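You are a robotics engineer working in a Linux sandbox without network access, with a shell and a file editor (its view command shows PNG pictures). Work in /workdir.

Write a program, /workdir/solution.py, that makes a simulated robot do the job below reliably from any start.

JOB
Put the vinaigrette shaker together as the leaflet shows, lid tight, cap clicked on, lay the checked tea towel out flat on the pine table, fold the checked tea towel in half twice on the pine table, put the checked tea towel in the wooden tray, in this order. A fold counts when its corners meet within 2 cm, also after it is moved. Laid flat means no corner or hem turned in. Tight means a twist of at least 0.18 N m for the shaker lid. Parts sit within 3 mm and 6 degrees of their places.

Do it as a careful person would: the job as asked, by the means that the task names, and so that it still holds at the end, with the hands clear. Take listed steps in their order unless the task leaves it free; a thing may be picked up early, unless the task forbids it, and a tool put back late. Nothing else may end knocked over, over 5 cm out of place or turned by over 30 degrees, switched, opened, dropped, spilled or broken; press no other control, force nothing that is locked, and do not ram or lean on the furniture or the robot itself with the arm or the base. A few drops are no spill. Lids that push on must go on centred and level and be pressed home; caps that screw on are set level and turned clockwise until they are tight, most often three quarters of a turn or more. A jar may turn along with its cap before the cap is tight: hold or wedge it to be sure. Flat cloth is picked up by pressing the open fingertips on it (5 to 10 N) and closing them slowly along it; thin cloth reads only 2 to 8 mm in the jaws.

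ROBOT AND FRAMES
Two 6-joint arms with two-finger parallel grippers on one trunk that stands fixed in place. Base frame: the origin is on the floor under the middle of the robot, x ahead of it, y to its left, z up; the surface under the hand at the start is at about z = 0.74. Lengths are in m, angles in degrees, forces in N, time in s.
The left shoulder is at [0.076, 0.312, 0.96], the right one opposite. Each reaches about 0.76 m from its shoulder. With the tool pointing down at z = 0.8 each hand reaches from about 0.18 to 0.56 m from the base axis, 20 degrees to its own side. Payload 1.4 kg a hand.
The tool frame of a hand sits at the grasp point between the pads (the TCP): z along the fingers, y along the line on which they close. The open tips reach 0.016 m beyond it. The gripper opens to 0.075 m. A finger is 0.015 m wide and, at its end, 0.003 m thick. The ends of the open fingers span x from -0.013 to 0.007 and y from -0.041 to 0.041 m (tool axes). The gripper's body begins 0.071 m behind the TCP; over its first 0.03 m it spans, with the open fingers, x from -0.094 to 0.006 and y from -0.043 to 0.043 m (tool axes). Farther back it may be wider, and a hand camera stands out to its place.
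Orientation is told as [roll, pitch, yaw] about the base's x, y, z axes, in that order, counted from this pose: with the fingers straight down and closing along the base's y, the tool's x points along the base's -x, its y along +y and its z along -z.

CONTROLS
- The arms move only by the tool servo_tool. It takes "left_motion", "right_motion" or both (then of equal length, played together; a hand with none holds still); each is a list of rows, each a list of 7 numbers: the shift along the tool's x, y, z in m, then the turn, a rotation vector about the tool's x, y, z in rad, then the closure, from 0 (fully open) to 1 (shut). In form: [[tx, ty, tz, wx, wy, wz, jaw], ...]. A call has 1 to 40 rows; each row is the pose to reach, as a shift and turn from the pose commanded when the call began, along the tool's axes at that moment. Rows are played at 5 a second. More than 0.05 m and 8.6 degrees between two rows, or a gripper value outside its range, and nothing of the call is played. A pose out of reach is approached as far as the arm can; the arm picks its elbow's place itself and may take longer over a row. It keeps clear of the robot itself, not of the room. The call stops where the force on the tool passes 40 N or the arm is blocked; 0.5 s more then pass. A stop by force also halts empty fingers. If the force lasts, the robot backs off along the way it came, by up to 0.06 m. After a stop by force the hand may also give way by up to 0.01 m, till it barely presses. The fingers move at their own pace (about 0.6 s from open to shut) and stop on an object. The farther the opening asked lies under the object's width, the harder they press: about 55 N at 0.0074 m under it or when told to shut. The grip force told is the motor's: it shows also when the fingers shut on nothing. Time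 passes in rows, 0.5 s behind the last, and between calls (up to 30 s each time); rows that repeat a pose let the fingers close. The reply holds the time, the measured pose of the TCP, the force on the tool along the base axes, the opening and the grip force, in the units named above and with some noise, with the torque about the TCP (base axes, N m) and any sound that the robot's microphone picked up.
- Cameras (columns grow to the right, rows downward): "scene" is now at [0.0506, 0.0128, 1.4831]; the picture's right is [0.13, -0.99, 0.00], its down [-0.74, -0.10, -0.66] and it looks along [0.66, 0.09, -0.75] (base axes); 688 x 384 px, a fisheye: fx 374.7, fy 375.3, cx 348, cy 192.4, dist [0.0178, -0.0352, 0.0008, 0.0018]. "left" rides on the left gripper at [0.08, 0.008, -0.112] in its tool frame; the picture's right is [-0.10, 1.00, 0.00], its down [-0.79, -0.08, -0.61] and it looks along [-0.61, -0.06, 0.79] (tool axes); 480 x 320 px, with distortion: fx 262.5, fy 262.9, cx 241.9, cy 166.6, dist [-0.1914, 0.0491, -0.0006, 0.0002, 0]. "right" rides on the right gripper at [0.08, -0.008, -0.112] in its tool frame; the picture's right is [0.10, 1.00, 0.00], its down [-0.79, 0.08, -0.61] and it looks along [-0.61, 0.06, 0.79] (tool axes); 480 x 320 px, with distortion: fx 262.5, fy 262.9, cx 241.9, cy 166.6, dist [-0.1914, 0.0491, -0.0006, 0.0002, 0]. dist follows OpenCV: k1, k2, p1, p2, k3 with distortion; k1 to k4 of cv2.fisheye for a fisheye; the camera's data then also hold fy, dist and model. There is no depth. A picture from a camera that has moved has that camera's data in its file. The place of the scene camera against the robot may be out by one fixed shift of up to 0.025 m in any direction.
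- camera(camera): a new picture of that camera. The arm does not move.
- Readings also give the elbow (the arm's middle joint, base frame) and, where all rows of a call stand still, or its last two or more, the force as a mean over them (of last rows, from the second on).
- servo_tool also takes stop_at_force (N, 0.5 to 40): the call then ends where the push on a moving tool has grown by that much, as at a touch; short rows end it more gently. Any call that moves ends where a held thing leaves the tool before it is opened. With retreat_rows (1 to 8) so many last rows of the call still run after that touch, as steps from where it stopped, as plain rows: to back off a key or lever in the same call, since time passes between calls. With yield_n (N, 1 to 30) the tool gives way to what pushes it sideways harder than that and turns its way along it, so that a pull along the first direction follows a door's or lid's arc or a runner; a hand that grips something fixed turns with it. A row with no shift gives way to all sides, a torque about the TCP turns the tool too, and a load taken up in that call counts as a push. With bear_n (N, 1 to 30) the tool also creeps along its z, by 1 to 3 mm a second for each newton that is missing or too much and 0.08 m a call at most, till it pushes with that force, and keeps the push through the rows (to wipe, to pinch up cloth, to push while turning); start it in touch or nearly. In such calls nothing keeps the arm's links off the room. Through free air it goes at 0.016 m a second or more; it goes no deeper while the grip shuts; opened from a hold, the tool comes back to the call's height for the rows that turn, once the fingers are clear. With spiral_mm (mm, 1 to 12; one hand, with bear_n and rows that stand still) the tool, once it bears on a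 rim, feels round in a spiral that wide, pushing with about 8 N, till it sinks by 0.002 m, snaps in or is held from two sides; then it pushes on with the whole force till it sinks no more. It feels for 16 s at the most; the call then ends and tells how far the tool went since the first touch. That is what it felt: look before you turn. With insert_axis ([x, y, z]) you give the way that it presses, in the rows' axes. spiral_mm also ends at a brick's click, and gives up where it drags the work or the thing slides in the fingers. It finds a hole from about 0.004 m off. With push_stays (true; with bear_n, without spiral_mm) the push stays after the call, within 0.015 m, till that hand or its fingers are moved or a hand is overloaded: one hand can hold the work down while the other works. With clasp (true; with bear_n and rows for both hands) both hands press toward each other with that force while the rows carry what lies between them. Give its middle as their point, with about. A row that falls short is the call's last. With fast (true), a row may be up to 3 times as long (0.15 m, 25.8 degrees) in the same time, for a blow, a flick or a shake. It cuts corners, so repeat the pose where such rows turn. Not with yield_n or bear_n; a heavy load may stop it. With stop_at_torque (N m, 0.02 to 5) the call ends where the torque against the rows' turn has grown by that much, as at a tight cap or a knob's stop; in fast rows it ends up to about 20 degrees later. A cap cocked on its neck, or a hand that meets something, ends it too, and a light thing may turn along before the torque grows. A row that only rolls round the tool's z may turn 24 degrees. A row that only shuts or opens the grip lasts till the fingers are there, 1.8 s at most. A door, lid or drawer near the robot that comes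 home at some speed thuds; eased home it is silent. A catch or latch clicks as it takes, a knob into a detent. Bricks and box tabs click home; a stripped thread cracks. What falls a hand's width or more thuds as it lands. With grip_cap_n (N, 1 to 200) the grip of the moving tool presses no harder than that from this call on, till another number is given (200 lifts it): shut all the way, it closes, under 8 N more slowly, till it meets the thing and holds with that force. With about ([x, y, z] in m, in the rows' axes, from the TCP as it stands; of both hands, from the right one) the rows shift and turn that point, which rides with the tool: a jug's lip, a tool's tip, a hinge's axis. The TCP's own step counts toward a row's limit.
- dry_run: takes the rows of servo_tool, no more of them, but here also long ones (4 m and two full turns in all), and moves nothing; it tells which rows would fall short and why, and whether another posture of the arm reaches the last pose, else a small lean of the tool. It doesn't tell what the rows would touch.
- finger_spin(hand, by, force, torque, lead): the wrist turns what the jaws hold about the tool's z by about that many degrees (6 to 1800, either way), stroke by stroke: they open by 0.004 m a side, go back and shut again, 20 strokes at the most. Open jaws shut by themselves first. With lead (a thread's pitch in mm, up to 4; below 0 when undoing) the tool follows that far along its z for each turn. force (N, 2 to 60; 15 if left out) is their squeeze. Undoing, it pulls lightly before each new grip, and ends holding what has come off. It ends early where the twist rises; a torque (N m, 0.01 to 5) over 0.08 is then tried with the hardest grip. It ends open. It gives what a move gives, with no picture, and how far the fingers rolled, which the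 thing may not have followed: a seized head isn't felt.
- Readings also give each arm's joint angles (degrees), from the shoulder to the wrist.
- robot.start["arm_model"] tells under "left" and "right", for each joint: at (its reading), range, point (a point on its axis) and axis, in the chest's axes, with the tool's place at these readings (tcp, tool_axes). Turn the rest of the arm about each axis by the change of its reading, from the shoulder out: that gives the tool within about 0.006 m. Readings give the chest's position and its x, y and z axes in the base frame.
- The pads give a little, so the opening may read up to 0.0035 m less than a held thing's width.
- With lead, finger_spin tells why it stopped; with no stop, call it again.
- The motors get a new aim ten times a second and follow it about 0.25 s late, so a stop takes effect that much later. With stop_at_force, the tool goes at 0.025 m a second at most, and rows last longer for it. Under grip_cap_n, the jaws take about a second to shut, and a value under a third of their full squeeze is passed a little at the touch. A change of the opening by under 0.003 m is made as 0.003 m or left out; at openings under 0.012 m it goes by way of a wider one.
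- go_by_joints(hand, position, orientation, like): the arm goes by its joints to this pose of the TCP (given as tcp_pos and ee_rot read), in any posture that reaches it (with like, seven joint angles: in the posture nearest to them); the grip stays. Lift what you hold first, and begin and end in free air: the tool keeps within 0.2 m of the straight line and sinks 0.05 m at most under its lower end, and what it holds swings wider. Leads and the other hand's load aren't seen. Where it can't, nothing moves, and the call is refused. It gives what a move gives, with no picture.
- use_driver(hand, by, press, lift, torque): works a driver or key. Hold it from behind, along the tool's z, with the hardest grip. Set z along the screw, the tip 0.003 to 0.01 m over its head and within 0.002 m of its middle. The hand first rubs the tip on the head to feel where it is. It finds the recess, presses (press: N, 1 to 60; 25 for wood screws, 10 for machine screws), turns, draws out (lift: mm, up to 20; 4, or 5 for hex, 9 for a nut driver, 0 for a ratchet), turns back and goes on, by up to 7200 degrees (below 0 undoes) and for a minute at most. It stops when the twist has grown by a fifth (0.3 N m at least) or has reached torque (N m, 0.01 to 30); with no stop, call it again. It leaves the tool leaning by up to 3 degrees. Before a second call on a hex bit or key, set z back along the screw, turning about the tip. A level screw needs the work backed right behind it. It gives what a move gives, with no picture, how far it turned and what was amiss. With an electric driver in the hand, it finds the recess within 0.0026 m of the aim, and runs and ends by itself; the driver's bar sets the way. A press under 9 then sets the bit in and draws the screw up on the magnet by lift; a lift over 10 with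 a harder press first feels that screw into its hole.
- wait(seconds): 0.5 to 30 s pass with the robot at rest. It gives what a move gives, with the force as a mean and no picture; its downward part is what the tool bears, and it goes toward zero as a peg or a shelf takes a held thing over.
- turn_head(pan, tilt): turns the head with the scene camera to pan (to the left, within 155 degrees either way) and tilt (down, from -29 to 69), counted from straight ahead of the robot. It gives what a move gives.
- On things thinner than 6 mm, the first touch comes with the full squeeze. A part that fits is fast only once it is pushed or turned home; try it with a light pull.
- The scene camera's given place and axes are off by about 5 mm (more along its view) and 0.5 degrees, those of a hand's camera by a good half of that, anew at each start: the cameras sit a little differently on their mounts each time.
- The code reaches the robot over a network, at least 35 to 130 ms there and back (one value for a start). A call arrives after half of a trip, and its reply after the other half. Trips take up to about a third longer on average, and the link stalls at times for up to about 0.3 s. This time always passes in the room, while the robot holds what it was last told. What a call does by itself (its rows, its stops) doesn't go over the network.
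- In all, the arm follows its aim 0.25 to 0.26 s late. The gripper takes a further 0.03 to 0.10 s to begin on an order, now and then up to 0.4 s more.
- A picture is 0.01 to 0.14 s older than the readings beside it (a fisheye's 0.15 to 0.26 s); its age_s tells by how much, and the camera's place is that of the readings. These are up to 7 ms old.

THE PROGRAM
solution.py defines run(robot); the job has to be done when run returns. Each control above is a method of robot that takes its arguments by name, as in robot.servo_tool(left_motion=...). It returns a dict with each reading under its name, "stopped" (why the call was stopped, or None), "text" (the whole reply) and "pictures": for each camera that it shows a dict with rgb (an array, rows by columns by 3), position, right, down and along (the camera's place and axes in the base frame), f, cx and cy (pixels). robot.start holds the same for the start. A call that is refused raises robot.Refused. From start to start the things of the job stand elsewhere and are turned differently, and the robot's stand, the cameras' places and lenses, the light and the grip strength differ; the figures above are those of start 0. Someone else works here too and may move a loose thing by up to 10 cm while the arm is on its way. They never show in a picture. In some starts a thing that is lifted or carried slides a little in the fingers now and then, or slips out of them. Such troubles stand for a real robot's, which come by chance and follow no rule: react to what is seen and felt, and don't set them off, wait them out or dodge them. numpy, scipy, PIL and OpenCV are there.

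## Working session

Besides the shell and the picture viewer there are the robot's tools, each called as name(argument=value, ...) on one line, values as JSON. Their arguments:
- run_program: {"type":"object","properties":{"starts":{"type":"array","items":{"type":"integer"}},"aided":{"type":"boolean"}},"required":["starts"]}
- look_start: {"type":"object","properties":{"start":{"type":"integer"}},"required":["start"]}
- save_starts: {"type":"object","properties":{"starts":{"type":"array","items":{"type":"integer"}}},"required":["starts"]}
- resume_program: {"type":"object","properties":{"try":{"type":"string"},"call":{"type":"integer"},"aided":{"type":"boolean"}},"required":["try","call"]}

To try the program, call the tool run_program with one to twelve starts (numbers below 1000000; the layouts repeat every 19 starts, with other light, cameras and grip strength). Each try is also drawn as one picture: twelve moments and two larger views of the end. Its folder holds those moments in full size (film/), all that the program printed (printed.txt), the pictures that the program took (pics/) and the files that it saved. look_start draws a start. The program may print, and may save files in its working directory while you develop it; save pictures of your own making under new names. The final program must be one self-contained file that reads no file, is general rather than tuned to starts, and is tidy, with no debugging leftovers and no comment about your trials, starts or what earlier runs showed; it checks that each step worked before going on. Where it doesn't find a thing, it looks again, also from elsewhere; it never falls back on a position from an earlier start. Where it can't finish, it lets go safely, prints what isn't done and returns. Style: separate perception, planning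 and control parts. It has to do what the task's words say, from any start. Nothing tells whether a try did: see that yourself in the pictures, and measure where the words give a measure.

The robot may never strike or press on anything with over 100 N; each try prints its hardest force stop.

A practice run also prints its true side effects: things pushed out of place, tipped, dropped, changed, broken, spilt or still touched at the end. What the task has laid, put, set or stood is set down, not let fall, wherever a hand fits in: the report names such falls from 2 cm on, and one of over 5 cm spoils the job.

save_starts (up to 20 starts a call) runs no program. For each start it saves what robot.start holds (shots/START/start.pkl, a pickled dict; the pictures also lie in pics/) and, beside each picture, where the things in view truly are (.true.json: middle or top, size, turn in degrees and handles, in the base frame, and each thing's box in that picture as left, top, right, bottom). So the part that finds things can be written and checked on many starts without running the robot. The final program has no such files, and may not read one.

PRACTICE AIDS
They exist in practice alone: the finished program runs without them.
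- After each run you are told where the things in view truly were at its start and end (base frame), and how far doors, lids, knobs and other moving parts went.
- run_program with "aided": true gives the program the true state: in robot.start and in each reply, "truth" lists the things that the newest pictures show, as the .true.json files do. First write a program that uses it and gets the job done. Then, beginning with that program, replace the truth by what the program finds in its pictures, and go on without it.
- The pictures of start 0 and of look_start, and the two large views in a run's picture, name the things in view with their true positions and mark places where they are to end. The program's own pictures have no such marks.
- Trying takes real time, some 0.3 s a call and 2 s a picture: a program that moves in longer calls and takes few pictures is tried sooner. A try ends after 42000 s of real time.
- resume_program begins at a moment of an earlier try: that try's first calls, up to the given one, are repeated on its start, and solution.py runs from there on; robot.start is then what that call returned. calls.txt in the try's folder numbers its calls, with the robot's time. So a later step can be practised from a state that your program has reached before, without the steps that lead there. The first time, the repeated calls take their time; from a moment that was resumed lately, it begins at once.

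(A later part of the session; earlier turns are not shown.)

```bash
cd /workdir/dev; cat src_bak_074/60_towel.py; cat x14.py; cat src/50_job.py; cat src/40_control.py
```

```text
INSET, PINCH_GAP = 0.018, 0.05


def fingertips(arm):
    return arm.pose.to_base(TIPS)


class ClothHandler:
    """Pinches, moves and lets go of cloth."""

    def __init__(self, rig, layout, parts):
        self.rig, self.layout = rig, layout
        self.room = Room(layout, parts, heap=False)
        self.grips, self.sag = {}, {arm: 0.0 for arm in rig.arms}

    def survey(self):
        return Cloth(self.rig.look(), self.layout)

    def plan(self, arm, point, yaws, gap=PINCH_GAP):
        pose = plan_pinch(self.rig.arms, arm, point, yaws, self.room, gap)
        if pose is None:
            raise Trouble(f"the {arm.name} hand cannot get at the towel")
        return pose

    def pose_at(self, arm, corner, facing, inset=INSET):
        return self.plan(arm, corner.tip + corner.inward * inset, astride(corner, facing))

    def close_look(self, arm, corner, facing):
        """The cloth about a corner, seen from just over it."""
        pose = self.pose_at(arm, corner, facing)
        self.rig.travel(arm, overhead(arm, pose, pose.p[2] + 0.06), hold=3, gap=WIDEST, grip_cap_n=200)
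        return Cloth(self.rig.look(arm), self.layout, patch(corner.tip))

    def find_corner(self, arm, corner, facing):
        seen = self.close_look(arm, corner, facing).corner_near(corner, 0.045)
        trace("corner", arm.name, corner.tip, seen and ((seen.tip - corner.tip) * 1000, seen.angle, angle_between(seen.inward, corner.inward)), towel_truth(seen or corner))  #DBG
        if seen is None:
            raise Trouble("a corner of the towel is not where it was")
        return seen

    def pinch_corner(self, arm, corner, facing, inset=INSET):
        pose = self.pose_at(arm, corner, facing, inset)
        if norm((pose.p - arm.target.p)[:2]) > 0.06:
            self.rig.travel(arm, overhead(arm, pose, pose.p[2] + 0.06), hold=0, gap=PINCH_GAP, grip_cap_n=200)
        self.pinch(arm, pose, bearing(corner.inward))

    def press_on(self, arm, pose, gap, force, within=0.0025):
        """Sets the open fingertips down at a pose. Returns that pose at the height where they came to rest."""
        rig, push = self.rig, 0.0
        rig.straight({arm: pose.raised(0.02)}, pace=0.015, gap=gap)
        rig.settle({arm: pose.raised(0.02)}, within=within)
        rig.straight({arm: pose.raised(0.004)}, pace=0.006, free=False)
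        for _ in range(6):
            if arm.force[2] > force:
                break
            push += np.clip(force + 1.5 - arm.force[2], 0, 4)
            rig.follow({arm: [pose.raised(0.004)]}, least=2, push={arm: -UP * push})
        trace("pressed", (arm.pose.p - pose.p) * 1000, arm.force[2], push)  #DBG
        self.sag[arm] = arm.pose.p[2] - pose.p[2]
        return pose.raised(self.sag[arm])

    def pinch(self, arm, pose, inward, gap=PINCH_GAP, within=0.0025):
        """Gathers the cloth between the fingertips. Its turning is counted from the bearing `inward`."""
        pose = self.press_on(arm, pose, gap, 7, within)
        for _ in range(2):
            with contextlib.suppress(Dropped):
                self.rig.grip([arm], 0, rows=8, hold=3)
                break
        self.rig.straight({arm: pose.raised(0.015)}, pace=0.01)
        trace("pinched", arm.opening, round(yaw_of(arm.pose)), towel_held(arm))  #DBG
        self.grips[arm] = wrap(yaw_of(pose) - inward)
        self.check_grips()

    def check_grips(self):
        for arm in list(self.grips):
            if arm.opening < 0.0004:
                del self.grips[arm]
                raise Dropped(f"the {arm.name} hand has no hold on the towel")

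    def carry(self, ways, pace=0.025, lean=0, **options):
        """Takes the fingertips together along {arm: [(point, inward)]}, leaning as they must.

        `inward` is the bearing at which the cloth is to leave the fingers; None keeps it.
        """
        tracks = {}
        counts = np.max([np.ceil(norm(np.diff([arm.target.to_base(TIPS)] + [point for point, _ in way], axis=0)) / 0.04)
                         for arm, way in ways.items()], axis=0).astype(int)
        for arm, way in ways.items():
            here, yaw, tracks[arm] = arm.target.to_base(TIPS), yaw_of(arm.target), []
            for (point, inward), count in zip(way, np.maximum(counts, 1)):
                out = arm.outward(point)
                turn = 0 if inward is None else wrap(inward + self.grips[arm] - out) - wrap(yaw - out)
                tracks[arm] += [(here + (point - here) * share, yaw + turn * share) for share in np.arange(1, count + 1) / count]
                here, yaw = point, yaw + turn
        self.rig.follow(plan_carry(self.rig.arms, tracks, lean), pace=pace, **options)
        self.check_grips()

    def release(self, *arms, gap=0.04):
        for arm in arms:
            self.grips.pop(arm, None)
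        self.rig.grip(arms, gap, rows=5, hold=3)
        self.rig.straight({arm: overhead(arm, arm.target, arm.target.p[2] + 0.05) for arm in arms}, pace=0.012, hold=0)

    def withdraw(self, *arms):
        arms = arms or self.rig.arms
        self.rig.straight({arm: overhead(arm, arm.target.shifted(vec(0, 0.05 * arm.side, 0))) for arm in arms}, hold=0)
        park(self.rig, *arms)

    def low(self, point):
        """The place just over whatever lies about a point."""
        heights = ndimage.maximum_filter(self.layout.heights * ~self.layout.leaflet, 19)
        return at_height(point, TABLE + 0.012 + self.layout.at(point[None], heights)[0])


class TowelJob(ClothHandler):
    """Opens the towel out, folds it and puts it away."""

    def __init__(self, rig, layout, parts):
        super().__init__(rig, layout, parts)
        self.spread = plan_spread(layout)

    def abreast(self, stations, span, inward=90, **options):
        """Takes both hands, `span` apart, through (along, z) stations over the towel's place."""
        self.carry({arm: [(self.spread.at(along, arm.side * span / 2, z), self.spread.yaw - arm.side * inward)
                          for along, z in stations] for arm in self.rig.arms}, **options)

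    def stretch(self, station, span, widest, inward=90):
        """Moves the hands apart till the cloth holds them back. Returns its length between them."""
        self.abreast([station], span, inward)
        while span < widest:
            span += 0.014
            self.abreast([station], span, inward, free=False)
            apart = norm(fingertips(self.rig.left) - fingertips(self.rig.right))
            asked = norm(self.rig.left.target.to_base(TIPS) - self.rig.right.target.to_base(TIPS))
            trace("stretch", asked, apart, self.rig.right.force[1] - self.rig.left.force[1])  #DBG
            if asked - apart > 0.008:
                break
        trace("stretched", apart, towel_truth(self.rig.look() and None))  #DBG
        return apart

    def take_ends(self):
        """Hangs the towel from one hand and trails its lowest corner over the table for the other."""
        left, right = self.rig.arms
        far, aside = heading(0), heading(90)
        self.pinch_corner(right, replace(self.survey().tip_toward(far), inward=-far), True, inset=0.025)
        start, y = right.target.p, min(self.spread.centre[1] + 0.17, 0.07)
        self.carry({right: [(vec(start[0] - 0.04, start[1], 0.9), None), (vec(0.42, y - 0.04, 1.1), 200),
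                            (vec(0.4, y, 1.38), 210)]}, hold=6)
        self.carry({right: [(vec(0.4, y - 0.1, 1.31), 180), (vec(0.4, y - 0.3, 1.17), 140),
                            (vec(0.4, y - 0.52, 1.0), 110)]})
        tip = self.survey().tip_toward(aside)
        tip = self.close_look(left, tip, False).tip_toward(aside, tip.tip, 0.05) or tip
        trace("trailed", tip, towel_truth(tip))  #DBG
        self.pinch_corner(left, tip, False, inset=0.022)

    def lay_doubled(self, shortest):
        """Lays the towel, held at the ends of a diagonal, so that the other two corners point at the robot.

        Returns the view of it, and those corners by the hand that each is nearer to.
        """
        self.carry({arm: [(at_height(arm.target.p, max(arm.target.p[2], 0.9)), None)] for arm in self.rig.arms}, hold=0)
        self.abreast([(-0.04, 1.09)], shortest - 0.04, hold=0)
        span = self.stretch((-0.1, 1.09), shortest, 0.63) - 0.012
        self.abreast([(-0.14, 1.05), (-0.02, 0.95), (0.14, 0.82)], span)
        cloth = self.survey()
        flaps = {arm: cloth.corner_near(Corner(self.spread.at(-0.1, arm.side * 0.085), heading(self.spread.yaw)), 0.1)
                 for arm in self.rig.arms}
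        trace("flaps", [c and (c.tip, round(c.angle), len(cloth.weave_at(c, 0.005).points), towel_truth(c)) for c in flaps.values()], towel_truth())  #DBG
        if None in flaps.values() or flaps[self.rig.left] is flaps[self.rig.right]:
            raise Trouble("the towel's corners do not show")
        top = max(flaps, key=lambda arm: len(cloth.weave_at(flaps[arm], 0.005).points))
        return flaps, top

    def put_down(self, *arms):
        self.carry({arm: [(self.low(arm.target.to_base(TIPS)), None)] for arm in arms}, pace=0.015)
        self.release(*arms)

    def take_flaps(self, flaps, top):
        """Lets go of the doubled towel and takes it by its two flaps, the upper one first."""
        self.put_down(*self.rig.arms)
        self.withdraw(self.rig.other(top))
        self.pinch_corner(top, self.find_corner(top, flaps[top], False), False)
        self.carry({top: [(top.target.p + vec(0.04, 0.14 * top.side, 0.05), -30 * top.side)]})
        under = self.rig.other(top)
        self.pinch_corner(under, self.find_corner(under, flaps[under], False), False)

    def take_hem(self, flaps, top):
        """Changes one hand over to the upper flap, so that a long hem runs between the hands."""
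        self.put_down(top)
        self.pinch_corner(top, self.find_corner(top, flaps[top], False), False)
        self.carry({top: [(top.target.p + vec(0.03, 0, 0.12), None)]}, hold=0)

    def lay_from_hem(self):
        """Hangs the towel by the hem that is held and draws it out over the table, toward the robot."""
        span = self.stretch((0.07, 1.13), 0.41, 0.53, 45) - 0.004
        self.spread = plan_spread(self.layout, (0.72 * span, span + 0.01))
        far, near, drop = room_beyond(self.layout, self.spread), 0.012 - self.spread.size[0] / 2, self.spread.size[0]
        way = laying(drop)
        self.abreast([(far, way[0][1])], span, 45, hold=5)
        self.abreast([(max(far - ahead, near), z) for ahead, z in way[1:]] + [(near, TABLE + 0.012)], span, 45)
        self.release(*self.rig.arms)
        self.withdraw()
def shaker_first(robot):
    rig=Rig(robot); layout,views=calibrate(rig); job=ShakerJob(rig,layout,views)
    checkpoint('cal',rig,(layout,job.parts))
    for k,(name,step) in enumerate(job.steps()):
        for tries in range(3):
            try: step(); break
            except Trouble as t:
                trace('TROUBLE',name,t,level=0); job.free_hands()
        else: break
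    park(rig); rig.look(); trace(truths()); checkpoint('done',rig,(layout,job.parts))
    return rig,layout,job.parts
def gaps():
    c=np.array(TRUTH['checked tea towel']['own_corners']); return 'sides',(norm(c-np.roll(c,-1,0))*1000).round(0),'diag',(norm(c[:2]-c[2:])*1000).round(0)
def box(job):
    cloth=job.survey(); (cx,cy),(w,h),a=cv2.minAreaRect(cloth.contour.astype(np.float32))
    if w<h: w,h,a=h,w,a+90
    return Slab(vec(cx,cy),wrap(a-90,180)+90,(w,h))
def across(job,arm,point,yaw,inward,gap):
    for s in (0,0.006,0.012,0.018,0.024,0.03):
        pose=plan_pinch(arm,point+heading(inward)*s,[(0,yaw),(0,yaw+180)],job.room,gap)
        if pose: break
    trace('across',s); job.pinch(arm,pose,inward,gap)
def fold1(job):
    rig=job.rig; S=job.spread; cloth=job.survey(); trace('laid',towel_truth(),*gaps(),level=0); near={}; far={}
    for arm in rig.arms:
        for d,u in ((near,-1),(far,1)):
            g=Corner(S.at(u*S.size[0]/2,arm.side*S.size[1]/2),heading(S.yaw-arm.side*(90+45*u)))
            c=cloth.corner_near(g,0.07) or cloth.tip_toward(-g.inward); c.inward=g.inward
            d[arm]=c
    for arm in rig.arms:
        for d,facing in ((near,False),(far,True)):
            try: d[arm]=replace(job.find_corner(arm,d[arm],facing),inward=d[arm].inward)
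            except Trouble as t: trace(t)
        job.pinch_corner(arm,far[arm],True)
    checkpoint('far',rig,(job.layout,job.parts,S,near,far,list(job.grips.values())))
    job.carry({arm:[(p,None) for p in arch(at_height(far[arm].tip+INSET*far[arm].inward,TABLE+0.015),at_height(near[arm].tip+INSET*near[arm].inward,TABLE+0.015))] for arm in rig.arms},pace=0.02)
    rig.look(); trace(towel_truth(),[fingertips(a)-near[a].tip for a in rig.arms])
    job.release(*rig.arms); job.withdraw()
def fold2(job,variant):
    R=job.rig.right; B=box(job); trace('fold1',towel_truth(),*gaps(),B,level=0); checkpoint('fold1',job.rig,(job.layout,job.parts,job.spread)); l=B.size[0]/2
    if variant==0:
        across(job,R,B.at(-l+0.008,0),B.yaw-90,B.yaw,0.05)
        job.carry({R:[(p,None) for p in arch(B.at(-l+0.012,0,TABLE+0.02),B.at(l-0.012,0,TABLE+0.02))]},pace=0.02)
    else:
        across(job,R,B.at(0,0),B.yaw-90,B.yaw,0.06); way=laying(l)
        job.carry({R:[(B.at(0,0,way[0][1]+0.02),None),(B.at(0.17,0,way[0][1]+0.02),None)]},pace=0.018,hold=5); job.rig.look(); trace('hang',towel_truth())
        job.carry({R:[(B.at(0.17-d*1.2,0,z),None) for d,z in way[1:]]+[(B.at(-0.16,0,TABLE+0.012),None)]},pace=0.02)
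    job.rig.look(); trace(towel_truth()); job.release(R); job.withdraw(R)
def stow(job,variant,end):
    """end: +1 the left end, -1 the right one"""
    R=job.rig.right; B=box(job); trace('fold2',towel_truth(),*gaps(),B,level=0); checkpoint('fold2',job.rig,(job.layout,job.parts,job.spread)); l=B.size[0]; T=job.layout.tray
    across(job,R,B.at(end*(l/2-0.01),0),B.yaw-90,B.yaw+90+90*end,0.055); way=laying(l)
    d=1 if variant==0 else -1; stop=d*(l/2-0.012); start=-d*(0.135 if variant==0 else 0.2); top=way[0][1]+0.04; inward=T.yaw+90+90*d
    job.carry({R:[(B.at(end*l*0.1,0,TABLE+l*0.8),None),(B.at(-end*l*0.2,0,top),None),(T.at(start,0,top),inward)]},pace=0.018,hold=5); job.rig.look(); trace('hang',towel_truth())
    s=abs(stop-start)/l/1.04
    job.carry({R:[(T.at(start+d*a*s,0,z+0.008),None) for a,z in way[1:]]+[(T.at(stop,0,TABLE+0.018),None)]},pace=0.018)
    job.rig.look(); trace(towel_truth()); job.release(R,gap=0.035); job.withdraw(R); job.survey(); trace('stowed',towel_truth(),*gaps(),level=0)
def body(robot):
    rig,layout,parts=shaker_first(robot); job=TowelJob(rig,layout,parts.values()); job.parts=parts; L,R=rig.arms
    for tries in range(3):
        try:
            job.take_ends(); job.take_flaps(*job.lay_doubled(0.46)); job.take_hem(*job.lay_doubled(0.52)); job.lay_from_hem(); break
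        except Trouble as t:
            trace('TROUBLE',t,level=0)
            if job.grips: job.put_down(*job.grips)
            job.withdraw()
    checkpoint('laid',rig,(layout,parts,job.spread))
    k=int(np.asarray(robot.start['pictures']['scene']['rgb']).sum())%4; trace('variant',k,level=0)
    fold1(job); fold2(job,min(k,1))
    stow(job,*[(1,-1),(1,-1),(0,-1),(0,1)][k])


# ======================================================================================
# The job
# ======================================================================================

def park(rig, *arms):
    rig.follow({arm: [parking(arm)] for arm in arms or rig.arms}, pace=0.04, gap=WIDEST)


def calibrate(rig):
    """Calibrates arms and cameras. Returns the table's layout and the views of the board."""
    park(rig)
    rig.call("turn_head", pan=0, tilt=58)
    overview = rig.look()
    board, tray = find_board(overview), find_tray(overview)
    if board is None or tray is None:
        raise Trouble("the board or the tray is not to be seen")
    fit = Calibration(rig.arms, board, tray)
    fit.add(None, overview, fit.BOARD, fit.TRAY)
    tours = {rig.right: [(pose, fit.TRAY) for pose in tray_viewpoints(rig.right, tray)], rig.left: []}
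    for arm, tour in tours.items():
        for pose, slab in tour + [(pose, fit.BOARD) for pose in board_viewpoints(arm, board)]:
            rig.follow({arm: [pose]}, hold=3)
            fit.add(arm, rig.look(arm), slab)
        park(rig, arm)
    fit.solve((40, 25, 12, 6), [fit.BOARD])
    fit.solve((16, 10, 6, 3, 3), [fit.BOARD, fit.TRAY])
    trace("calibrated", fit.x.round(1), [fit.support(arm) for arm in (None, *rig.arms)])  #DBG
    keep("fit", rig.arms, board, tray)  #DBG
    rig.scene_error = fit.scene_error(fit.x)
    for arm in rig.arms:
        arm.errors, arm.mount = fit.errors(arm, fit.x), fit.mount(arm, fit.x)
    for shot in fit.shots:
        shot.view.pose = fit.camera(shot.arm, shot.view, fit.x)
    layout = Layout(overview, fit.slab(fit.BOARD, fit.x), fit.slab(fit.TRAY, fit.x))
    return layout, [shot.view for shot in fit.shots if fit.BOARD in shot.cues]


# ======================================================================================
# Control
# ======================================================================================

class Arm:
    """One arm: its calibration, its last reading, and the aim that its servo holds."""

    def __init__(self, name, start):
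        self.name = name
        self.side = 1 if name == "left" else -1
        self.chain = Chain(self.side)
        self.errors = np.zeros(9)
        self.read(start)
        self.rated_mount = self.chain.forward(self.q).inverse().then(camera_pose(start["pictures"][name]))
        self.mount = self.rated_mount
        self.aim, self.goal = self.q.copy(), self.q.copy()
        self.course = np.zeros(6)
        self.trim = np.zeros((2, 6))
        self.unsure = np.ones(6, bool)
        self.gap = self.opening
        self.load = np.zeros(3)

    def read(self, reply):
        axes = Rotation.from_euler("xyz", reply[self.name + "_ee_rot"], degrees=True).as_matrix()
        self.q = self.chain.inverse(Pose(vec(reply[self.name + "_tcp_pos"]), axes @ FINGERS_DOWN))
        self.force = vec(reply.get(self.name + "_mean force", reply[self.name + "_force"]))
        self.torque = vec(reply[self.name + "_torque"])
        self.opening = reply[self.name + "_opening"]

    @property
    def pose(self):
        return self.chain.true_pose(self.q, self.errors)

    @property
    def target(self):
        """The pose that the arm was last sent to."""
        return self.chain.true_pose(self.goal, self.errors)

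    def joints_for(self, pose):
        return self.chain.reading_for(pose, self.errors)

    def margin(self, pose):
        return self.chain.margin(self.joints_for(pose))

    def outward(self, point):
        """The bearing of a point from this arm's base."""
        return bearing(point - self.chain.base)

    def lead(self, q, course):
        """What the aim has to be ahead by for joints that move the way of `course`."""
        trim = np.where(course > 0, self.trim[0], self.trim[1])
        return course * self.chain.play(q) + abs(course) * trim

    def learn(self, run_in):
        """After a move through free air, takes in how far the joints really trailed."""
        moved = (run_in * self.course > 0.5) & (abs(self.course) > 0.99)
        miss = np.where(moved, self.aim - self.q - self.lead(self.q, self.course), 0)
        astray = self.unsure | (abs(miss) > 1)
        self.aim = self.aim - np.where(astray, miss, 0)
        for row, way in enumerate((self.course > 0, self.course < 0)):
            self.trim[row] = np.clip(self.trim[row] + np.where(way & ~astray, 0.7 * miss, 0), -1, 1)
        self.unsure &= ~moved

    def lose_aim(self):
        """The robot has set a new aim by itself: it is guessed from the force on the tool."""
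        self.aim = self.q + self.chain.deflection(self.q, -self.force * (norm(self.force) > 4))
        self.goal = self.q.copy()
        self.course, self.load = np.zeros(6), np.zeros(3)
        self.unsure[:] = True


@dataclass
class Step:
    """One row for one arm: joint angles, the opening, and the force that the tool pushes with."""
    q: np.ndarray
    gap: float
    push: np.ndarray


class Rig:
    """Moves the arms to true poses and takes pictures with true camera poses."""

    ROW_SHIFT, ROW_TURN = 0.048, 8.3

    def __init__(self, robot):
        self.robot = robot
        self.left, self.right = self.arms = Arm("left", robot.start), Arm("right", robot.start)
        self.scene_error = np.zeros(6)
        self.sounds = []
        RIG[0] = self  #DBG

    def other(self, arm):
        return self.left if arm is self.right else self.right

    def call(self, name, **arguments):
        reply = getattr(self.robot, name)(**arguments)
        for arm in self.arms:
            arm.read(reply)
        self.sounds += [line for line in reply["text"].splitlines() if line.startswith("heard")]
        return reply

    def look(self, arm=None):
        """A picture by this arm's camera, or by the scene camera."""
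        name = arm.name if arm else "scene"
        picture = self.robot.camera(camera=name)["pictures"][name]
        if arm is None:
            return View(picture, corrected(camera_pose(picture), self.scene_error))
        arm.q = arm.chain.inverse(camera_pose(picture).then(arm.rated_mount.inverse()))
        return View(picture, arm.pose.then(arm.mount), arm.q, arm.pose)

    def play(self, tracks, hold=2, free=True, **options):
        """Plays tracks of equal length, {arm: [Step]}. Tells whether a stop asked for in `options` came."""
        rows = {arm: self._rows(arm, steps + steps[-1:] * hold) for arm, steps in tracks.items()}
        rows = self._refined(rows)
        count = len(next(iter(rows.values()))) - 1
        for first in range(0, count, 40):
            batch = {arm: track[first:first + 41] for arm, track in rows.items()}
            motions = {arm.name + "_motion": self._relative(arm, track) for arm, track in batch.items()}
            for arm, track in batch.items():
                arm.aim, arm.course, step = track[-1]
                arm.goal, arm.gap, arm.load = step.q, step.gap, step.push
            if self._servo(list(batch), motions, options):
                return True
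            for arm, track in batch.items():
                if "bear_n" in options:
                    arm.lose_aim()
                elif free and hold and first + 40 >= count and not arm.load.any() and norm(arm.force) < 4:
                    arm.learn(arm.goal - track[max(len(track) - hold - 5, 0)][2].q)
        return False

    def _servo(self, arms, motions, options):
        reply = self.call("servo_tool", **motions, **options)
        stopped = reply["stopped"]
        if stopped or "out of reach" in reply["text"]:
            for arm in arms:
                arm.lose_aim()
        if max(map(float, re.findall(r"short by ([\d.]+) m", reply["text"])), default=0) > 0.012:
            raise Trouble("the arm fell short of its way")
        if stopped and "left the tool" in stopped:
            raise Dropped(stopped)
        if stopped and not {"stop_at_force", "stop_at_torque"} & set(options):
            raise Trouble(f"the arm was stopped: {stopped}")
        return bool(stopped)

    @staticmethod
    def _rows(arm, steps):
        """The aims that make the soft, sticky joints pass through the steps."""
        rows, course, last = [(arm.aim, arm.course, Step(arm.goal, arm.gap, arm.load))], arm.course, arm.goal
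        for step in steps:
            course = np.clip(course + (step.q - last) / 0.06, -1, 1)
            last = step.q
            aim = step.q + arm.lead(step.q, course) + arm.chain.deflection(step.q, step.push)
            rows.append((np.clip(aim, Chain.LOW + 0.5, Chain.HIGH - 0.5), course, step))
        return rows

    def _refined(self, rows):
        """Splits rows that are longer than the servo takes."""
        parts = 1
        for arm, track in rows.items():
            poses = [arm.chain.forward(row[0]) for row in track]
            sizes = [max(norm(b.p - a.p) / self.ROW_SHIFT, norm(rotvec_of(a.R.T @ b.R)) / self.ROW_TURN)
                     for a, b in zip(poses, poses[1:])]
            parts = np.maximum(parts, np.ceil(sizes)).astype(int)
        return {arm: track[:1] + [(a[0] + (b[0] - a[0]) * k / n, b[1], b[2])
                                  for a, b, n in zip(track, track[1:], parts) for k in range(1, n + 1)]
                for arm, track in rows.items()}

    def _relative(self, arm, track):
        origin = arm.chain.forward(track[0][0]).inverse()
        rows = []
        for aim, _, step in track[1:]:
            pose = origin.then(arm.chain.forward(aim))
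            closure = min(max(1 - step.gap / WIDEST, 0), 1)
            rows.append(vec(pose.p, np.radians(rotvec_of(pose.R)), closure).tolist())
        return rows

    def follow(self, routes, pace=0.03, gap=None, push=None, least=1, **options):
        """Takes the arms together along {arm: [Pose]}, by their joints from pose to pose."""
        knots = {}
        for arm, poses in routes.items():
            joints = [arm.joints_for(pose) for pose in poses]
            if min(arm.chain.margin(q) for q in joints) < 0:
                raise Trouble(f"a pose is out of the {arm.name} arm's reach")
            knots[arm] = np.array([arm.goal] + joints)
        lengths = np.max([[self._length(arm, a, b, pace) for a, b in zip(q, q[1:])]
                          for arm, q in knots.items()], axis=0)
        marks = np.r_[0, np.cumsum(lengths + 1e-6)]
        count = max(least, math.ceil(marks[-1]) + (marks[-1] > 2))
        shares = np.arange(1, count + 1) / count
        places = marks[-1] * (shares - 0.06 * np.sin(2 * np.pi * shares))
        tracks = {}
        for arm, q in knots.items():
            joints = np.array([np.interp(places, marks, column) for column in q.T]).T
            end_gap = arm.gap if gap is None else gap
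            end_push = np.zeros(3) if push is None else push[arm]
            tracks[arm] = [Step(row, arm.gap + (end_gap - arm.gap) * share, arm.load + (end_push - arm.load) * share)
                           for row, share in zip(joints, shares)]
        return self.play(tracks, **options)

    @staticmethod
    def _length(arm, a, b, pace):
        """The number of rows that the way between two postures takes."""
        poses = [arm.chain.forward(a + (b - a) * share) for share in (0, 0.5, 1)]
        return sum(max(norm(v.p - u.p) / pace, norm(rotvec_of(u.R.T @ v.R)) / 5.8) for u, v in zip(poses, poses[1:]))

    def straight(self, goals, **options):
        """Takes the tools together in straight lines to {arm: Pose}."""
        count = max(math.ceil(max(norm(pose.p - arm.target.p) / 0.02, norm(rotvec_of(arm.target.R.T @ pose.R)) / 8))
                    for arm, pose in goals.items()) or 1
        return self.follow({arm: [arm.target.toward(pose, k / count) for k in range(1, count + 1)]
                            for arm, pose in goals.items()}, **options)

    def settle(self, goals, within=0.001, tries=6, way=-UP):
        """Works off what friction has left between the tools and {arm: Pose}, across `way`.

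        Tiny moves stick and slip, so the joints back off and ease in again, from the side that
        suits a further move along `way`.
        """
        for attempt in range(tries + 1):
            tracks = {}
            for arm, pose in goals.items():
                wanted, error = arm.joints_for(pose), pose.p - arm.pose.p
                if norm(error - 0.7 * way * (error @ way)) > within * (1 + attempt / 8) or abs(wanted - arm.q).max() > 1:
                    run_in = wanted - arm.joints_for(pose.shifted(-0.008 * way))
                    run_in = np.where(run_in < -0.1, -1, 1) * np.clip(abs(run_in), 0.8, 2)
                    tracks[arm] = [Step(wanted - run_in * share, arm.gap, np.zeros(3))
                                   for share in (1.0, 1.1, 1.1, 1.1, 1.03, 0.55, 0.22, 0.07, 0)]
            trace("settle", [round(1000 * norm((pose.p - arm.pose.p)[:2]), 1) for arm, pose in goals.items()], level=2)  #DBG
            if not tracks or attempt == tries:
                break
            self.play(tracks)

    def nudge(self, goals):
        """Moves the aims of pressing tools a little, by just as much as takes their targets to {arm: Pose}."""
        motions = {}
        for arm, pose in goals.items():
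            change = arm.joints_for(pose) - arm.goal
            track = [(arm.aim + change * share, arm.course, Step(arm.goal, arm.gap, arm.load)) for share in (0, 1, 1, 1, 1)]
            arm.aim, arm.goal = arm.aim + change, arm.goal + change
            motions[arm.name + "_motion"] = self._relative(arm, track)
        self._servo(list(goals), motions, {})

    def grip(self, arms, gap, rows=1, hold=2, **options):
        """Sets the opening while the arms keep their aims."""
        motions = {}
        for arm in arms:
            gaps = np.linspace(arm.gap, gap, rows + 1)[1:].tolist() + [gap] * hold
            motions[arm.name + "_motion"] = [[0.0] * 6 + [min(max(1 - g / WIDEST, 0), 1)] for g in gaps]
            arm.gap = gap
        self._servo(arms, motions, options)

    def relax(self, *arms):
        """Stops pushing, where the tools are."""
        self.follow({arm: [arm.pose] for arm in arms}, least=3, free=False)

    def travel(self, arm, pose, height=OVERHEAD, **options):
        """Goes up, over everything at this height, and down to a pose; short ways stay as low as their ends."""
        if norm((pose.p - arm.target.p)[:2]) < 0.02:
            height = max(pose.p[2], arm.target.p[2])
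        if arm.target.p[2] < height - 0.02:
            top = overhead(arm, arm.target, height)
            self.straight({arm: top}, hold=0)
        self.follow({arm: [overhead(arm, pose, height), pose]}, **options)
```

```bash
cd /workdir/dev; cat src/10_geometry.py; cat src/20_view.py; cat src/23_layout.py
```

```text
"""Assembles the vinaigrette shaker, then lays out, folds and puts away the tea towel.

The file has five parts: geometry, perception (pictures to things), planning (things to
poses), control (poses to calls on the robot) and the job itself. Lengths are in metres,
angles in degrees, and poses are true ones: the readings are corrected by a calibration
that the robot makes at the start.
"""
import contextlib
import functools
import itertools
import math
import re
from dataclasses import dataclass, replace

import cv2
import numpy as np
from scipy import ndimage
from scipy.optimize import least_squares
from scipy.spatial import cKDTree
from scipy.spatial.transform import Rotation

TABLE = 0.74
UP = np.array([0.0, 0.0, 1.0])


class Trouble(Exception):
    """A step of the job did not work out."""


class Dropped(Trouble):
    """What a hand held has left it."""


# ======================================================================================
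# Geometry
# ======================================================================================

def vec(*parts):
    return np.hstack(parts).astype(float)


def norm(v):
    return np.linalg.norm(v, axis=-1)


def unit(v):
    return v / np.maximum(norm(v), 1e-12)[..., None]


def heading(angle):
    """The level unit vector at this angle from the base's x."""
    return vec(math.cos(math.radians(angle)), math.sin(math.radians(angle)), 0)


def bearing(v):
    return math.degrees(math.atan2(v[1], v[0]))


def wrap(angle, period=360):
    return (angle + period / 2) % period - period / 2


def angle_between(a, b):
    return math.degrees(math.acos(np.clip(unit(a) @ unit(b), -1, 1)))


def at_height(point, z):
    return vec(point[0], point[1], z)


def rotation(rotvec):
    """The matrix of a rotation vector given in degrees."""
    return cv2.Rodrigues(np.radians(np.asarray(rotvec, float)))[0]


def rotvec_of(matrix):
    return Rotation.from_matrix(matrix).as_rotvec(degrees=True)


def rotation_between(a, b):
    return rotation(unit(np.cross(a, b)) * angle_between(a, b))


def cross2(a, b):
    return a[..., 0] * b[..., 1] - a[..., 1] * b[..., 0]


FINGERS_DOWN = np.diag([-1.0, 1.0, -1.0])


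def tool_axes(yaw, lean=0.0, toward=None):
    """Fingers down, turned by yaw, then their tips leant toward a bearing (yaw if none)."""
    side = np.cross(heading(yaw if toward is None else toward), UP)
    return rotation(side * lean) @ rotation(UP * yaw) @ FINGERS_DOWN


@dataclass
class Pose:
    p: np.ndarray
    R: np.ndarray

    def shifted(self, shift):
        return Pose(self.p + shift, self.R)

    def raised(self, height):
        return self.shifted(UP * height)

    def backed(self, distance):
        return self.shifted(-self.R[:, 2] * distance)

    def turned(self, turn, about):
        return Pose(about + turn @ (self.p - about), turn @ self.R)

    def toward(self, other, share):
        return Pose(self.p + (other.p - self.p) * share,
                    self.R @ rotation(rotvec_of(self.R.T @ other.R) * share))

    def to_base(self, points):
        return self.p + points @ self.R.T

    def to_local(self, points):
        return (points - self.p) @ self.R

    def then(self, local):
        return Pose(self.to_base(local.p), self.R @ local.R)

    def inverse(self):
        return Pose(-self.p @ self.R, self.R.T)


class Chain:
    """The kinematics of one arm, with its joints' stiffness and friction."""

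    LOW = np.array([-148.0, -88, 35, -88, -88, -118])
    HIGH = np.array([148.0, 118, 175, 88, 88, 118])
    AXES = np.array([[0.0, 0, 1], [0, 1, 0], [0, 1, 0], [0, 1, 0], [0, 0, 1], [1, 0, 0]])
    LINKS = np.array([[0.02, 0, 0], [0, 0, 0.264], [0.245, 0, 0.06], [0.074, 0, 0], [0, 0, 0],
                      [0.1663, 0, -0.044]])
    ZERO = np.array([0.0, 0, 90, 0, 0, 0])
    FLANGE = np.array([[0.0, 0, 1], [0, 1, 0], [-1, 0, 0]])
    STIFFNESS = np.radians([80.0, 75, 80, 14, 10, 10])
    HAND_BALLS = np.array([[-0.044, 0, -0.125], [-0.044, 0, -0.085], [-0.035, 0, -0.045], [-0.015, 0, -0.005],
                           [0.08, 0, -0.112]])
    RADII = vec([0.06] * 2, [0.046] * 5, [0.065] * 3, 0.035, 0.055, 0.048, 0.04, 0.025, 0.025)

    def __init__(self, side):
        self.base = vec(0.06, 0.3 * side, 0.96)

    def frames(self, q):
        """The tool's pose, and a point on each joint's axis with that axis."""
        p, R, points, axes = self.base, np.eye(3), [], []
        for axis, angle, link in zip(self.AXES, q - self.ZERO, self.LINKS):
            points.append(p)
            axes.append(R @ axis)
            R = R @ rotation(axis * angle)
            p = p + R @ link
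        return Pose(p, R @ self.FLANGE), np.array(points), np.array(axes)

    def forward(self, q):
        return self.frames(q)[0]

    def balls(self, q):
        """The centres of the balls, of RADII, that enclose forearm, wrist and hand."""
        pose, points, axes = self.frames(q)
        return np.vstack([np.linspace(points[2], points[3], 8)[:7], np.linspace(points[3], points[4], 3),
                          points[4] + 0.07 * axes[4], pose.to_base(self.HAND_BALLS)])

    def inverse(self, pose):
        """The joint angles for a pose, or None where it is too far away."""
        wrist = pose.p - pose.R @ vec(0.044, 0, 0.1663) - self.base
        pan = bearing(wrist)
        local = rotation(-UP * pan) @ pose.R
        yaw = math.asin(min(max(local[1, 2], -1), 1))
        pitch = math.atan2(-local[2, 2], local[0, 2])
        hand = rotation((0, math.degrees(pitch), 0)) @ rotation(UP * math.degrees(yaw))
        rest = hand.T @ local @ self.FLANGE.T
        out = math.hypot(wrist[0], wrist[1]) - 0.02 - 0.074 * math.cos(pitch)
        up = wrist[2] + 0.074 * math.sin(pitch)
        upper, fore = 0.264, math.hypot(0.245, 0.06)
        cosine = (out * out + up * up - upper * upper - fore * fore) / (2 * upper * fore)
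        if abs(cosine) > 1:
            return None
        bend = math.acos(cosine)
        shoulder = math.atan2(out, up) - math.atan2(fore * math.sin(bend), upper + fore * cosine)
        elbow = bend + math.atan2(0.06, 0.245)
        return np.degrees([math.radians(pan), shoulder, elbow, pitch - shoulder - elbow + math.pi / 2,
                           yaw, math.atan2(rest[2, 1], rest[1, 1])])

    def true_pose(self, q, errors):
        """Where the tool is at a reading, given six joint offsets and the base's shift (mm)."""
        return self.forward(q + errors[:6] + self._sag(q)).shifted(errors[6:9] / 1000)

    def reading_for(self, pose, errors):
        q = self.inverse(pose.shifted(-errors[6:9] / 1000))
        return None if q is None else q - errors[:6] - self._sag(q - errors[:6])

    @staticmethod
    def _sag(q):
        """The wrist droops as the hand is held out."""
        return vec(0, 0, 0, 0.65 * math.sin(math.radians(q[1] + q[2] + q[3])), 0, 0)

    def margin(self, q):
        return -99.0 if q is None else min((q - self.LOW).min(), (self.HIGH - q).min())

    def deflection(self, q, force):
        """How far the joints' aims have to lead for the tool to push with this force."""
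        pose, points, axes = self.frames(q)
        return np.cross(axes, pose.p - points) @ force / self.STIFFNESS

    def play(self, q):
        """How far each joint trails its aim by friction. The shoulder's grows with its load."""
        pose, points, axes = self.frames(q)
        lever = np.cross(points[[2, 3, 5]] - points[1], -UP) @ axes[1]
        load = abs(lever @ (10.8, 7.1, 13.0))
        return vec(0.42, 0.33 + 0.11 * load, 0.88, 0.85, 0.7, 0.8)


# ======================================================================================
# Perception
# ======================================================================================

def camera_pose(picture):
    """The camera's pose as the robot reports it."""
    u, _, v = np.linalg.svd(np.array([picture["right"], picture["down"], picture["along"]], float).T)
    return Pose(vec(picture["position"]), u @ v)


def corrected(pose, error):
    """A camera's pose after a shift (mm) and a turn about its own axes (degrees)."""
    return Pose(pose.p + error[:3] / 1000, pose.R @ rotation(error[3:]))


class View:
    """A picture with its camera. One from a hand also knows that hand's joints and pose."""

    def __init__(self, picture, pose, q=None, hand=None):
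        self.rgb = np.asarray(picture["rgb"])
        self.pose, self.rated_pose, self.q, self.hand = pose, camera_pose(picture), q, hand
        self.focal = vec(picture["f"], picture["fy"])
        self.centre = vec(picture["cx"], picture["cy"])
        self.dist = vec(picture["dist"])
        self.fisheye = picture["model"] == "fisheye"
        trace_view(self)  #DBG

    def smooth(self, sigma=0.7):
        return cv2.GaussianBlur(self.rgb.astype(np.float32), (0, 0), sigma)

    def project(self, points, pose=None):
        """The pixels of points; those far outside the field of view land off the picture."""
        x, y, z = np.moveaxis((pose or self.pose).to_local(np.asarray(points, float)), -1, 0)
        k, off_axis = self.dist, np.hypot(x, y)
        if self.fisheye:
            angle = np.arctan2(off_axis, z)
            a2 = angle * angle
            scale = angle * (1 + a2 * (k[0] + a2 * (k[1] + a2 * (k[2] + a2 * k[3])))) / np.maximum(off_axis, 1e-9)
            return np.stack([x * scale, y * scale], -1) * self.focal + self.centre
        depth = np.maximum(z, off_axis / 2 + 1e-6)
        x, y = x / depth, y / depth
        r2 = x * x + y * y
        scale = 1 + r2 * (k[0] + r2 * (k[1] + r2 * k[4]))
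        return np.stack([x * scale + 2 * k[2] * x * y + k[3] * (r2 + 2 * x * x),
                         y * scale + 2 * k[3] * x * y + k[2] * (r2 + 2 * y * y)], -1) * self.focal + self.centre

    def rays(self, pixels):
        pixels = np.ascontiguousarray(pixels, float)
        matrix = np.array([[self.focal[0], 0, self.centre[0]], [0, self.focal[1], self.centre[1]], [0, 0, 1]])
        flat = pixels.reshape(-1, 1, 2)
        if self.fisheye:
            plane = cv2.fisheye.undistortPoints(flat, matrix, self.dist)
        else:
            plane = cv2.undistortPointsIter(flat, matrix, self.dist, None, None, (3, 30, 1e-8))
        rays = unit(np.c_[plane.reshape(-1, 2), np.ones(len(flat))]) @ self.pose.R.T
        return rays.reshape(pixels.shape[:-1] + (3,))

    def on_level(self, pixels, z):
        rays = self.rays(pixels)
        return self.pose.p + rays * ((z - self.pose.p[2]) / np.minimum(rays[..., 2], -0.02))[..., None]

    def shows(self, pixels, border=2):
        height, width = self.rgb.shape[:2]
        return ((pixels >= border) & (pixels <= (width - 1 - border, height - 1 - border))).all(-1)

    def from_above(self, image, grid, z=TABLE):
        """An image of this view, resampled onto a level grid; zero where it shows nothing."""
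        pixels = self.project(grid.points(z)).astype(np.float32)
        return cv2.remap(image, pixels[..., 0], pixels[..., 1], cv2.INTER_LINEAR)


@dataclass
class Grid:
    """A map of a part of the table: rows run along x, columns along y."""
    x: tuple
    y: tuple
    cell: float

    @property
    def shape(self):
        return tuple(round((high - low) / self.cell) for low, high in (self.x, self.y))

    def points(self, z):
        xs, ys = (low + np.arange(count) * self.cell for (low, _), count in zip((self.x, self.y), self.shape))
        return np.stack(np.broadcast_arrays(xs[:, None], ys[None, :], z), -1)

    def place(self, cells):
        return np.asarray(cells) * self.cell + (self.x[0], self.y[0])

    def cells(self, places):
        return (np.asarray(places)[..., :2] - (self.x[0], self.y[0])) / self.cell


WORKTOP = Grid((0.16, 0.80), (-0.76, 0.66), 0.004)


def sample(image, pixels):
    return ndimage.map_coordinates(image, [pixels[..., 1], pixels[..., 0]], order=1, mode="nearest")


def disc(radius):
    return cv2.getStructuringElement(cv2.MORPH_ELLIPSE, (2 * radius + 1, 2 * radius + 1))


def grown(mask, radius):
    """A mask grown by so many pixels, or shrunk if the radius is negative."""
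    operation = cv2.dilate if radius > 0 else cv2.erode
    return operation(mask.astype(np.uint8), disc(abs(radius))) > 0


class Colours:
    """Colour cues of a view, taken against the pine so that light and colour cast drop out."""

    def __init__(self, view):
        self.image = view.smooth()
        logs = np.log(self.image + 3)
        blue, green = logs[..., 2] - logs[..., 0], logs[..., 1] - logs[..., 0]
        top = self.image.max(2)
        pine = (blue < -0.55) & (green > 0.55 * blue) & (green < -0.05) & (top > 40)
        pine &= top > 0.75 * np.median(top[pine]) if pine.any() else pine
        if pine.sum() < 200:
            self.pine, pine_blue, pine_green = np.percentile(top, 70), -0.95, -0.33
        else:
            self.pine, pine_blue, pine_green = (np.median(cue[pine]) for cue in (top, blue, green))
        self.brightness = top / self.pine
        self.blue, self.green = blue - pine_blue, green - pine_green
        self.dark = self.brightness < 0.3
        self.pale = np.clip(self.blue / 0.8, 0, 1)
        self.dim = (math.log(self.pine) + pine_green - logs[..., 1]) / 0.5
        self.red = 0.33 * self.blue - self.green
        self.cloth = (self.blue - self.green) / 0.42


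def steepest_fall(image, pixels, normals, reach):
    """Where along each normal an image falls most steeply: the offsets and the falls."""
    offsets = np.arange(-reach - 2, reach + 2.01, 0.5)
    profiles = sample(image, pixels[:, None] + normals[:, None] * offsets[:, None])
    falls = profiles[:, :-6] - profiles[:, 6:]
    middles = offsets[3:-3]
    best = np.argmax(falls * (1 - 0.3 * (middles / (reach + 1)) ** 2), axis=1)
    near = np.clip(best[:, None] + np.arange(-1, 7), 0, len(offsets) - 2)
    weights = np.take_along_axis(np.maximum(-np.diff(profiles), 0), near, 1) ** 2 + 1e-12
    return (weights * (offsets[near] + 0.25)).sum(1) / weights.sum(1), falls[np.arange(len(best)), best]


def robust_fit(misses, priors, x, spread, scale, weight=1.0):
    """One linearised least-squares step in which misses well over `scale` count for little."""
    def linearised(function):
        value = function(x)
        return value, np.array([(function(x + step) - value) / 0.01 for step in np.diag(0.01 * spread)]).T

    (miss, slope), (prior, prior_slope) = linearised(misses), linearised(priors)
    step = np.zeros(len(x))
    for _ in range(12):
        weights = (weight / scale) ** 2 / (1 + ((miss + slope @ step) / scale) ** 2)
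        step = -np.linalg.solve(slope.T * weights @ slope + prior_slope.T @ prior_slope,
                                slope.T * weights @ miss + prior_slope.T @ prior)
    return x + step * spread


@dataclass
class Slab:
    """A rectangular thing on the table; yaw is the bearing of its length."""
    centre: np.ndarray
    yaw: float
    size: tuple

    @property
    def axes(self):
        return np.array([heading(self.yaw)[:2], heading(self.yaw + 90)[:2]])

    def at(self, along, across, z=TABLE):
        """The point that lies so far from the centre, along the length and to the left of it."""
        return vec(self.centre + (along, across) @ self.axes, z)

    def corners(self):
        return self.centre + np.array([[-1, -1], [1, -1], [1, 1], [-1, 1]]) * self.size / 2 @ self.axes

    def distance(self, points):
        """The level distance of points from the outline, negative inside."""
        beyond = abs((np.asarray(points)[..., :2] - self.centre) @ self.axes.T) - np.divide(self.size, 2)
        return norm(np.maximum(beyond, 0)) + np.minimum(beyond.max(-1), 0)

    def outline(self, spacing, inset=0.0):
        """Points along the four sides, less an inset at the corners, with their outward normals."""
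        corners, points, normals = self.corners(), [], []
        for a, b in zip(corners, np.roll(corners, -1, 0)):
            along = unit(b - a)
            steps = np.linspace(inset, norm(b - a) - inset, int(norm(b - a) / spacing + 0.01))
            points.append(a + steps[:, None] * along)
            normals.append(np.tile((along[1], -along[0]), (len(steps), 1)))
        return np.vstack(points), np.vstack(normals)


def best_rectangle(inside, around, grid, size, yaws):
    """The rectangle that is best filled by one map and ringed by another, with its score."""
    span = int(norm(vec(size)) / 2 / grid.cell) + 6
    offsets = (np.indices((2 * span + 1,) * 2).transpose(1, 2, 0) - span) * grid.cell
    best = (-np.inf, None)
    for yaw in yaws:
        distance = Slab(np.zeros(2), yaw, size).distance(offsets)
        score = 0
        for image, zone in ((inside, (distance < 0) & (distance > -0.03)), (around, (distance > 0) & (distance < 0.016))):
            score = score + cv2.filter2D(image.astype(np.float32), -1, (zone / zone.sum()).astype(np.float32),
                                         borderType=cv2.BORDER_CONSTANT)
        cell = np.unravel_index(score.argmax(), score.shape)
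        if score[cell] / 2 > best[0]:
            best = (score[cell] / 2, Slab(grid.place(cell), float(yaw), size))
    return best


BOARD_SIZE, BOARD_HEIGHT = (0.24, 0.17), 0.007
TRAY_SIZE, TRAY_HEIGHT, TRAY_FLOOR = (0.305, 0.235), 0.03, 0.005


def find_board(view):
    """The white prep board, roughly, or None."""
    colours = Colours(view)
    lit = view.from_above((~colours.dark).astype(np.float32), WORKTOP, TABLE + 0.005)
    pale = view.from_above(colours.pale, WORKTOP, TABLE + 0.005)
    score, board = best_rectangle(lit * (pale > 0.6), lit * (pale < 0.4), WORKTOP, BOARD_SIZE, range(-90, 90, 3))
    return board if score > 0.7 else None


def find_tray(view):
    """The tray, which is darker and redder than the pine, roughly, or None."""
    colours = Colours(view)
    wood, redder, dark, dim = (view.from_above(image.astype(np.float32), WORKTOP, TABLE + TRAY_HEIGHT / 2) for image in (
        colours.cloth < 0.55, colours.red - 0.13 * np.minimum(colours.blue, 0) > 0.032, colours.dark, colours.dim))
    floor = grown(grown(wood * redder > 0.5, -2), 3)
    tray = wood * np.maximum(np.clip(dim - 0.4, 0, 1) * (0.5 + 0.5 * grown(floor, 4)), floor)
    hidden = grown(grown(dark > 0.5, -3), 4)
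    score, tray = best_rectangle(np.where(hidden, 0.8, tray), np.where(hidden, 0.6, 1 - tray), WORKTOP, TRAY_SIZE,
                                 range(-90, 90, 2))
    trace("tray", score)  #DBG
    return tray if score > 0.62 else None


def fingertip_pixels(view, mount):
    """The pixels of the two open fingers' ends, seen dark against whatever lies behind them."""
    brightness, found = view.smooth().max(2), []
    for u, v in view.project(FINGER_ENDS, mount).astype(int):
        window = cv2.resize(brightness[v - 28:v + 28, u - 28:u + 28], None, fx=4, fy=4)
        finger = window < (np.percentile(window, 3) + np.percentile(window[:56], 30)) / 2
        labels, count = ndimage.label(finger)
        if not count:
            return np.full((2, 2), np.nan)
        rows, columns = np.nonzero(labels == 1 + np.argmax(np.bincount(labels.ravel())[1:]))
        end = rows < rows.min() + 8
        found.append(vec(u - 28.5 + (columns[end].mean() + 0.5) / 4, v - 28.5 + rows.min() / 4))
    return np.array(found)


FINGER_ENDS = np.array([[0.007, -0.039, 0.016], [0.007, 0.039, 0.016]])


def largest_piece(mask, weight=None):
    labels, count = ndimage.label(mask)
    if not count:
        return mask
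    return labels == 1 + np.argmax(ndimage.sum(mask if weight is None else weight, labels, range(1, count + 1)))


def convex_hull(mask):
    hull = np.zeros(mask.shape, np.uint8)
    if mask.any():
        cv2.fillConvexPoly(hull, cv2.convexHull(cv2.findNonZero(mask.astype(np.uint8))), 1)
    return hull > 0


def towel_mask(view, grid, white_ground, board=None, z=TABLE + 0.002):
    """The cells that the towel covers.

    Over `white_ground` only its red tells it from the rest; over the cells of the `board`, its warmer white too.
    """
    colours, reach = Colours(view), round(0.016 / grid.cell)
    lit = view.from_above((colours.brightness > 0.2).astype(np.float32), grid, z) > 0.9
    cloth, red, blue = (view.from_above(cue, grid, z) for cue in (colours.cloth, colours.red, colours.blue))
    checks = lit & (cloth > 0.55) & (red > 0.075)
    body = grown(grown(checks, reach), -reach)
    body = largest_piece(grown(grown(body, -1), 1))
    if board is not None and (board & lit & ~grown(body, reach)).sum() > 50 and body.any():
        levels = np.median(blue[board & lit & ~grown(body, reach)]), np.percentile(blue[body], 90)
        white_ground = white_ground & ~(board & (blue < np.mean(levels)) & (levels[0] > levels[1] + 0.07))
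    mask = body | lit & (cloth > 0.55) & (red > -0.06) & grown(body, 2 * reach) & ~white_ground
    return ndimage.binary_fill_holes(largest_piece(grown(grown(mask, -2), 2) | body, body))


class Layout:
    """What stays put on the table, as maps on the WORKTOP grid."""

    def __init__(self, view, board, tray):
        self.board, self.tray = board, tray
        colours, points = Colours(view), WORKTOP.points(TABLE)
        cloth = view.from_above(colours.cloth, WORKTOP)
        lit = view.from_above(colours.brightness, WORKTOP) > 0.35
        pine = grown(grown(lit & (cloth < 0.45), -3), 3)
        rows = pine[(points[:, 0, 0] > 0.2) & (points[:, 0, 0] < 0.6)].mean(0) > 0.15
        self.table = convex_hull(np.tile(rows, (len(points), 1)))
        on_board = board.distance(points) < 0.008
        towel = towel_mask(view, WORKTOP, on_board | (points[..., 0] > 0.6))
        paper = grown(grown(lit & (cloth > 0.7) & self.table & (points[..., 0] > 0.56) & ~grown(towel, 1), -9), 9)
        self.leaflet = convex_hull(largest_piece(paper)) if paper.sum() > 300 else points[..., 0] > 0.62
        self.leaflet = convex_hull(self.leaflet | np.roll(self.leaflet, 2, 0) & (points[..., 0] > 0.6))
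        self.heap = towel_mask(view, WORKTOP, np.ones(WORKTOP.shape, bool))
        self.bare = self.table & ~self.leaflet & (tray.distance(points) > 0)
        self.bare[[0, -1]] = self.bare[:, [0, -1]] = False
        self.heights = np.maximum.reduce([
            BOARD_HEIGHT * (board.distance(points) < 0),
            TRAY_HEIGHT * (abs(tray.distance(points) + 0.003) < 0.008),
            np.minimum(3.2 * WORKTOP.cell * ndimage.distance_transform_edt(self.leaflet) + 0.03, 0.27) * self.leaflet])

    @staticmethod
    def at(points, image):
        """The values of a WORKTOP map under these points."""
        cells = np.moveaxis(WORKTOP.cells(points), -1, 0)
        return ndimage.map_coordinates(image.astype(np.float32), cells, order=0, mode="nearest")

    def towel(self, view, grid):
        points = grid.points(0)
        edge = self.board.distance(points)
        white = (edge < 0.005) | (self.at(points, grown(self.leaflet, 1) | ~self.table) > 0)
        return towel_mask(view, grid, white, edge < -0.004)
```

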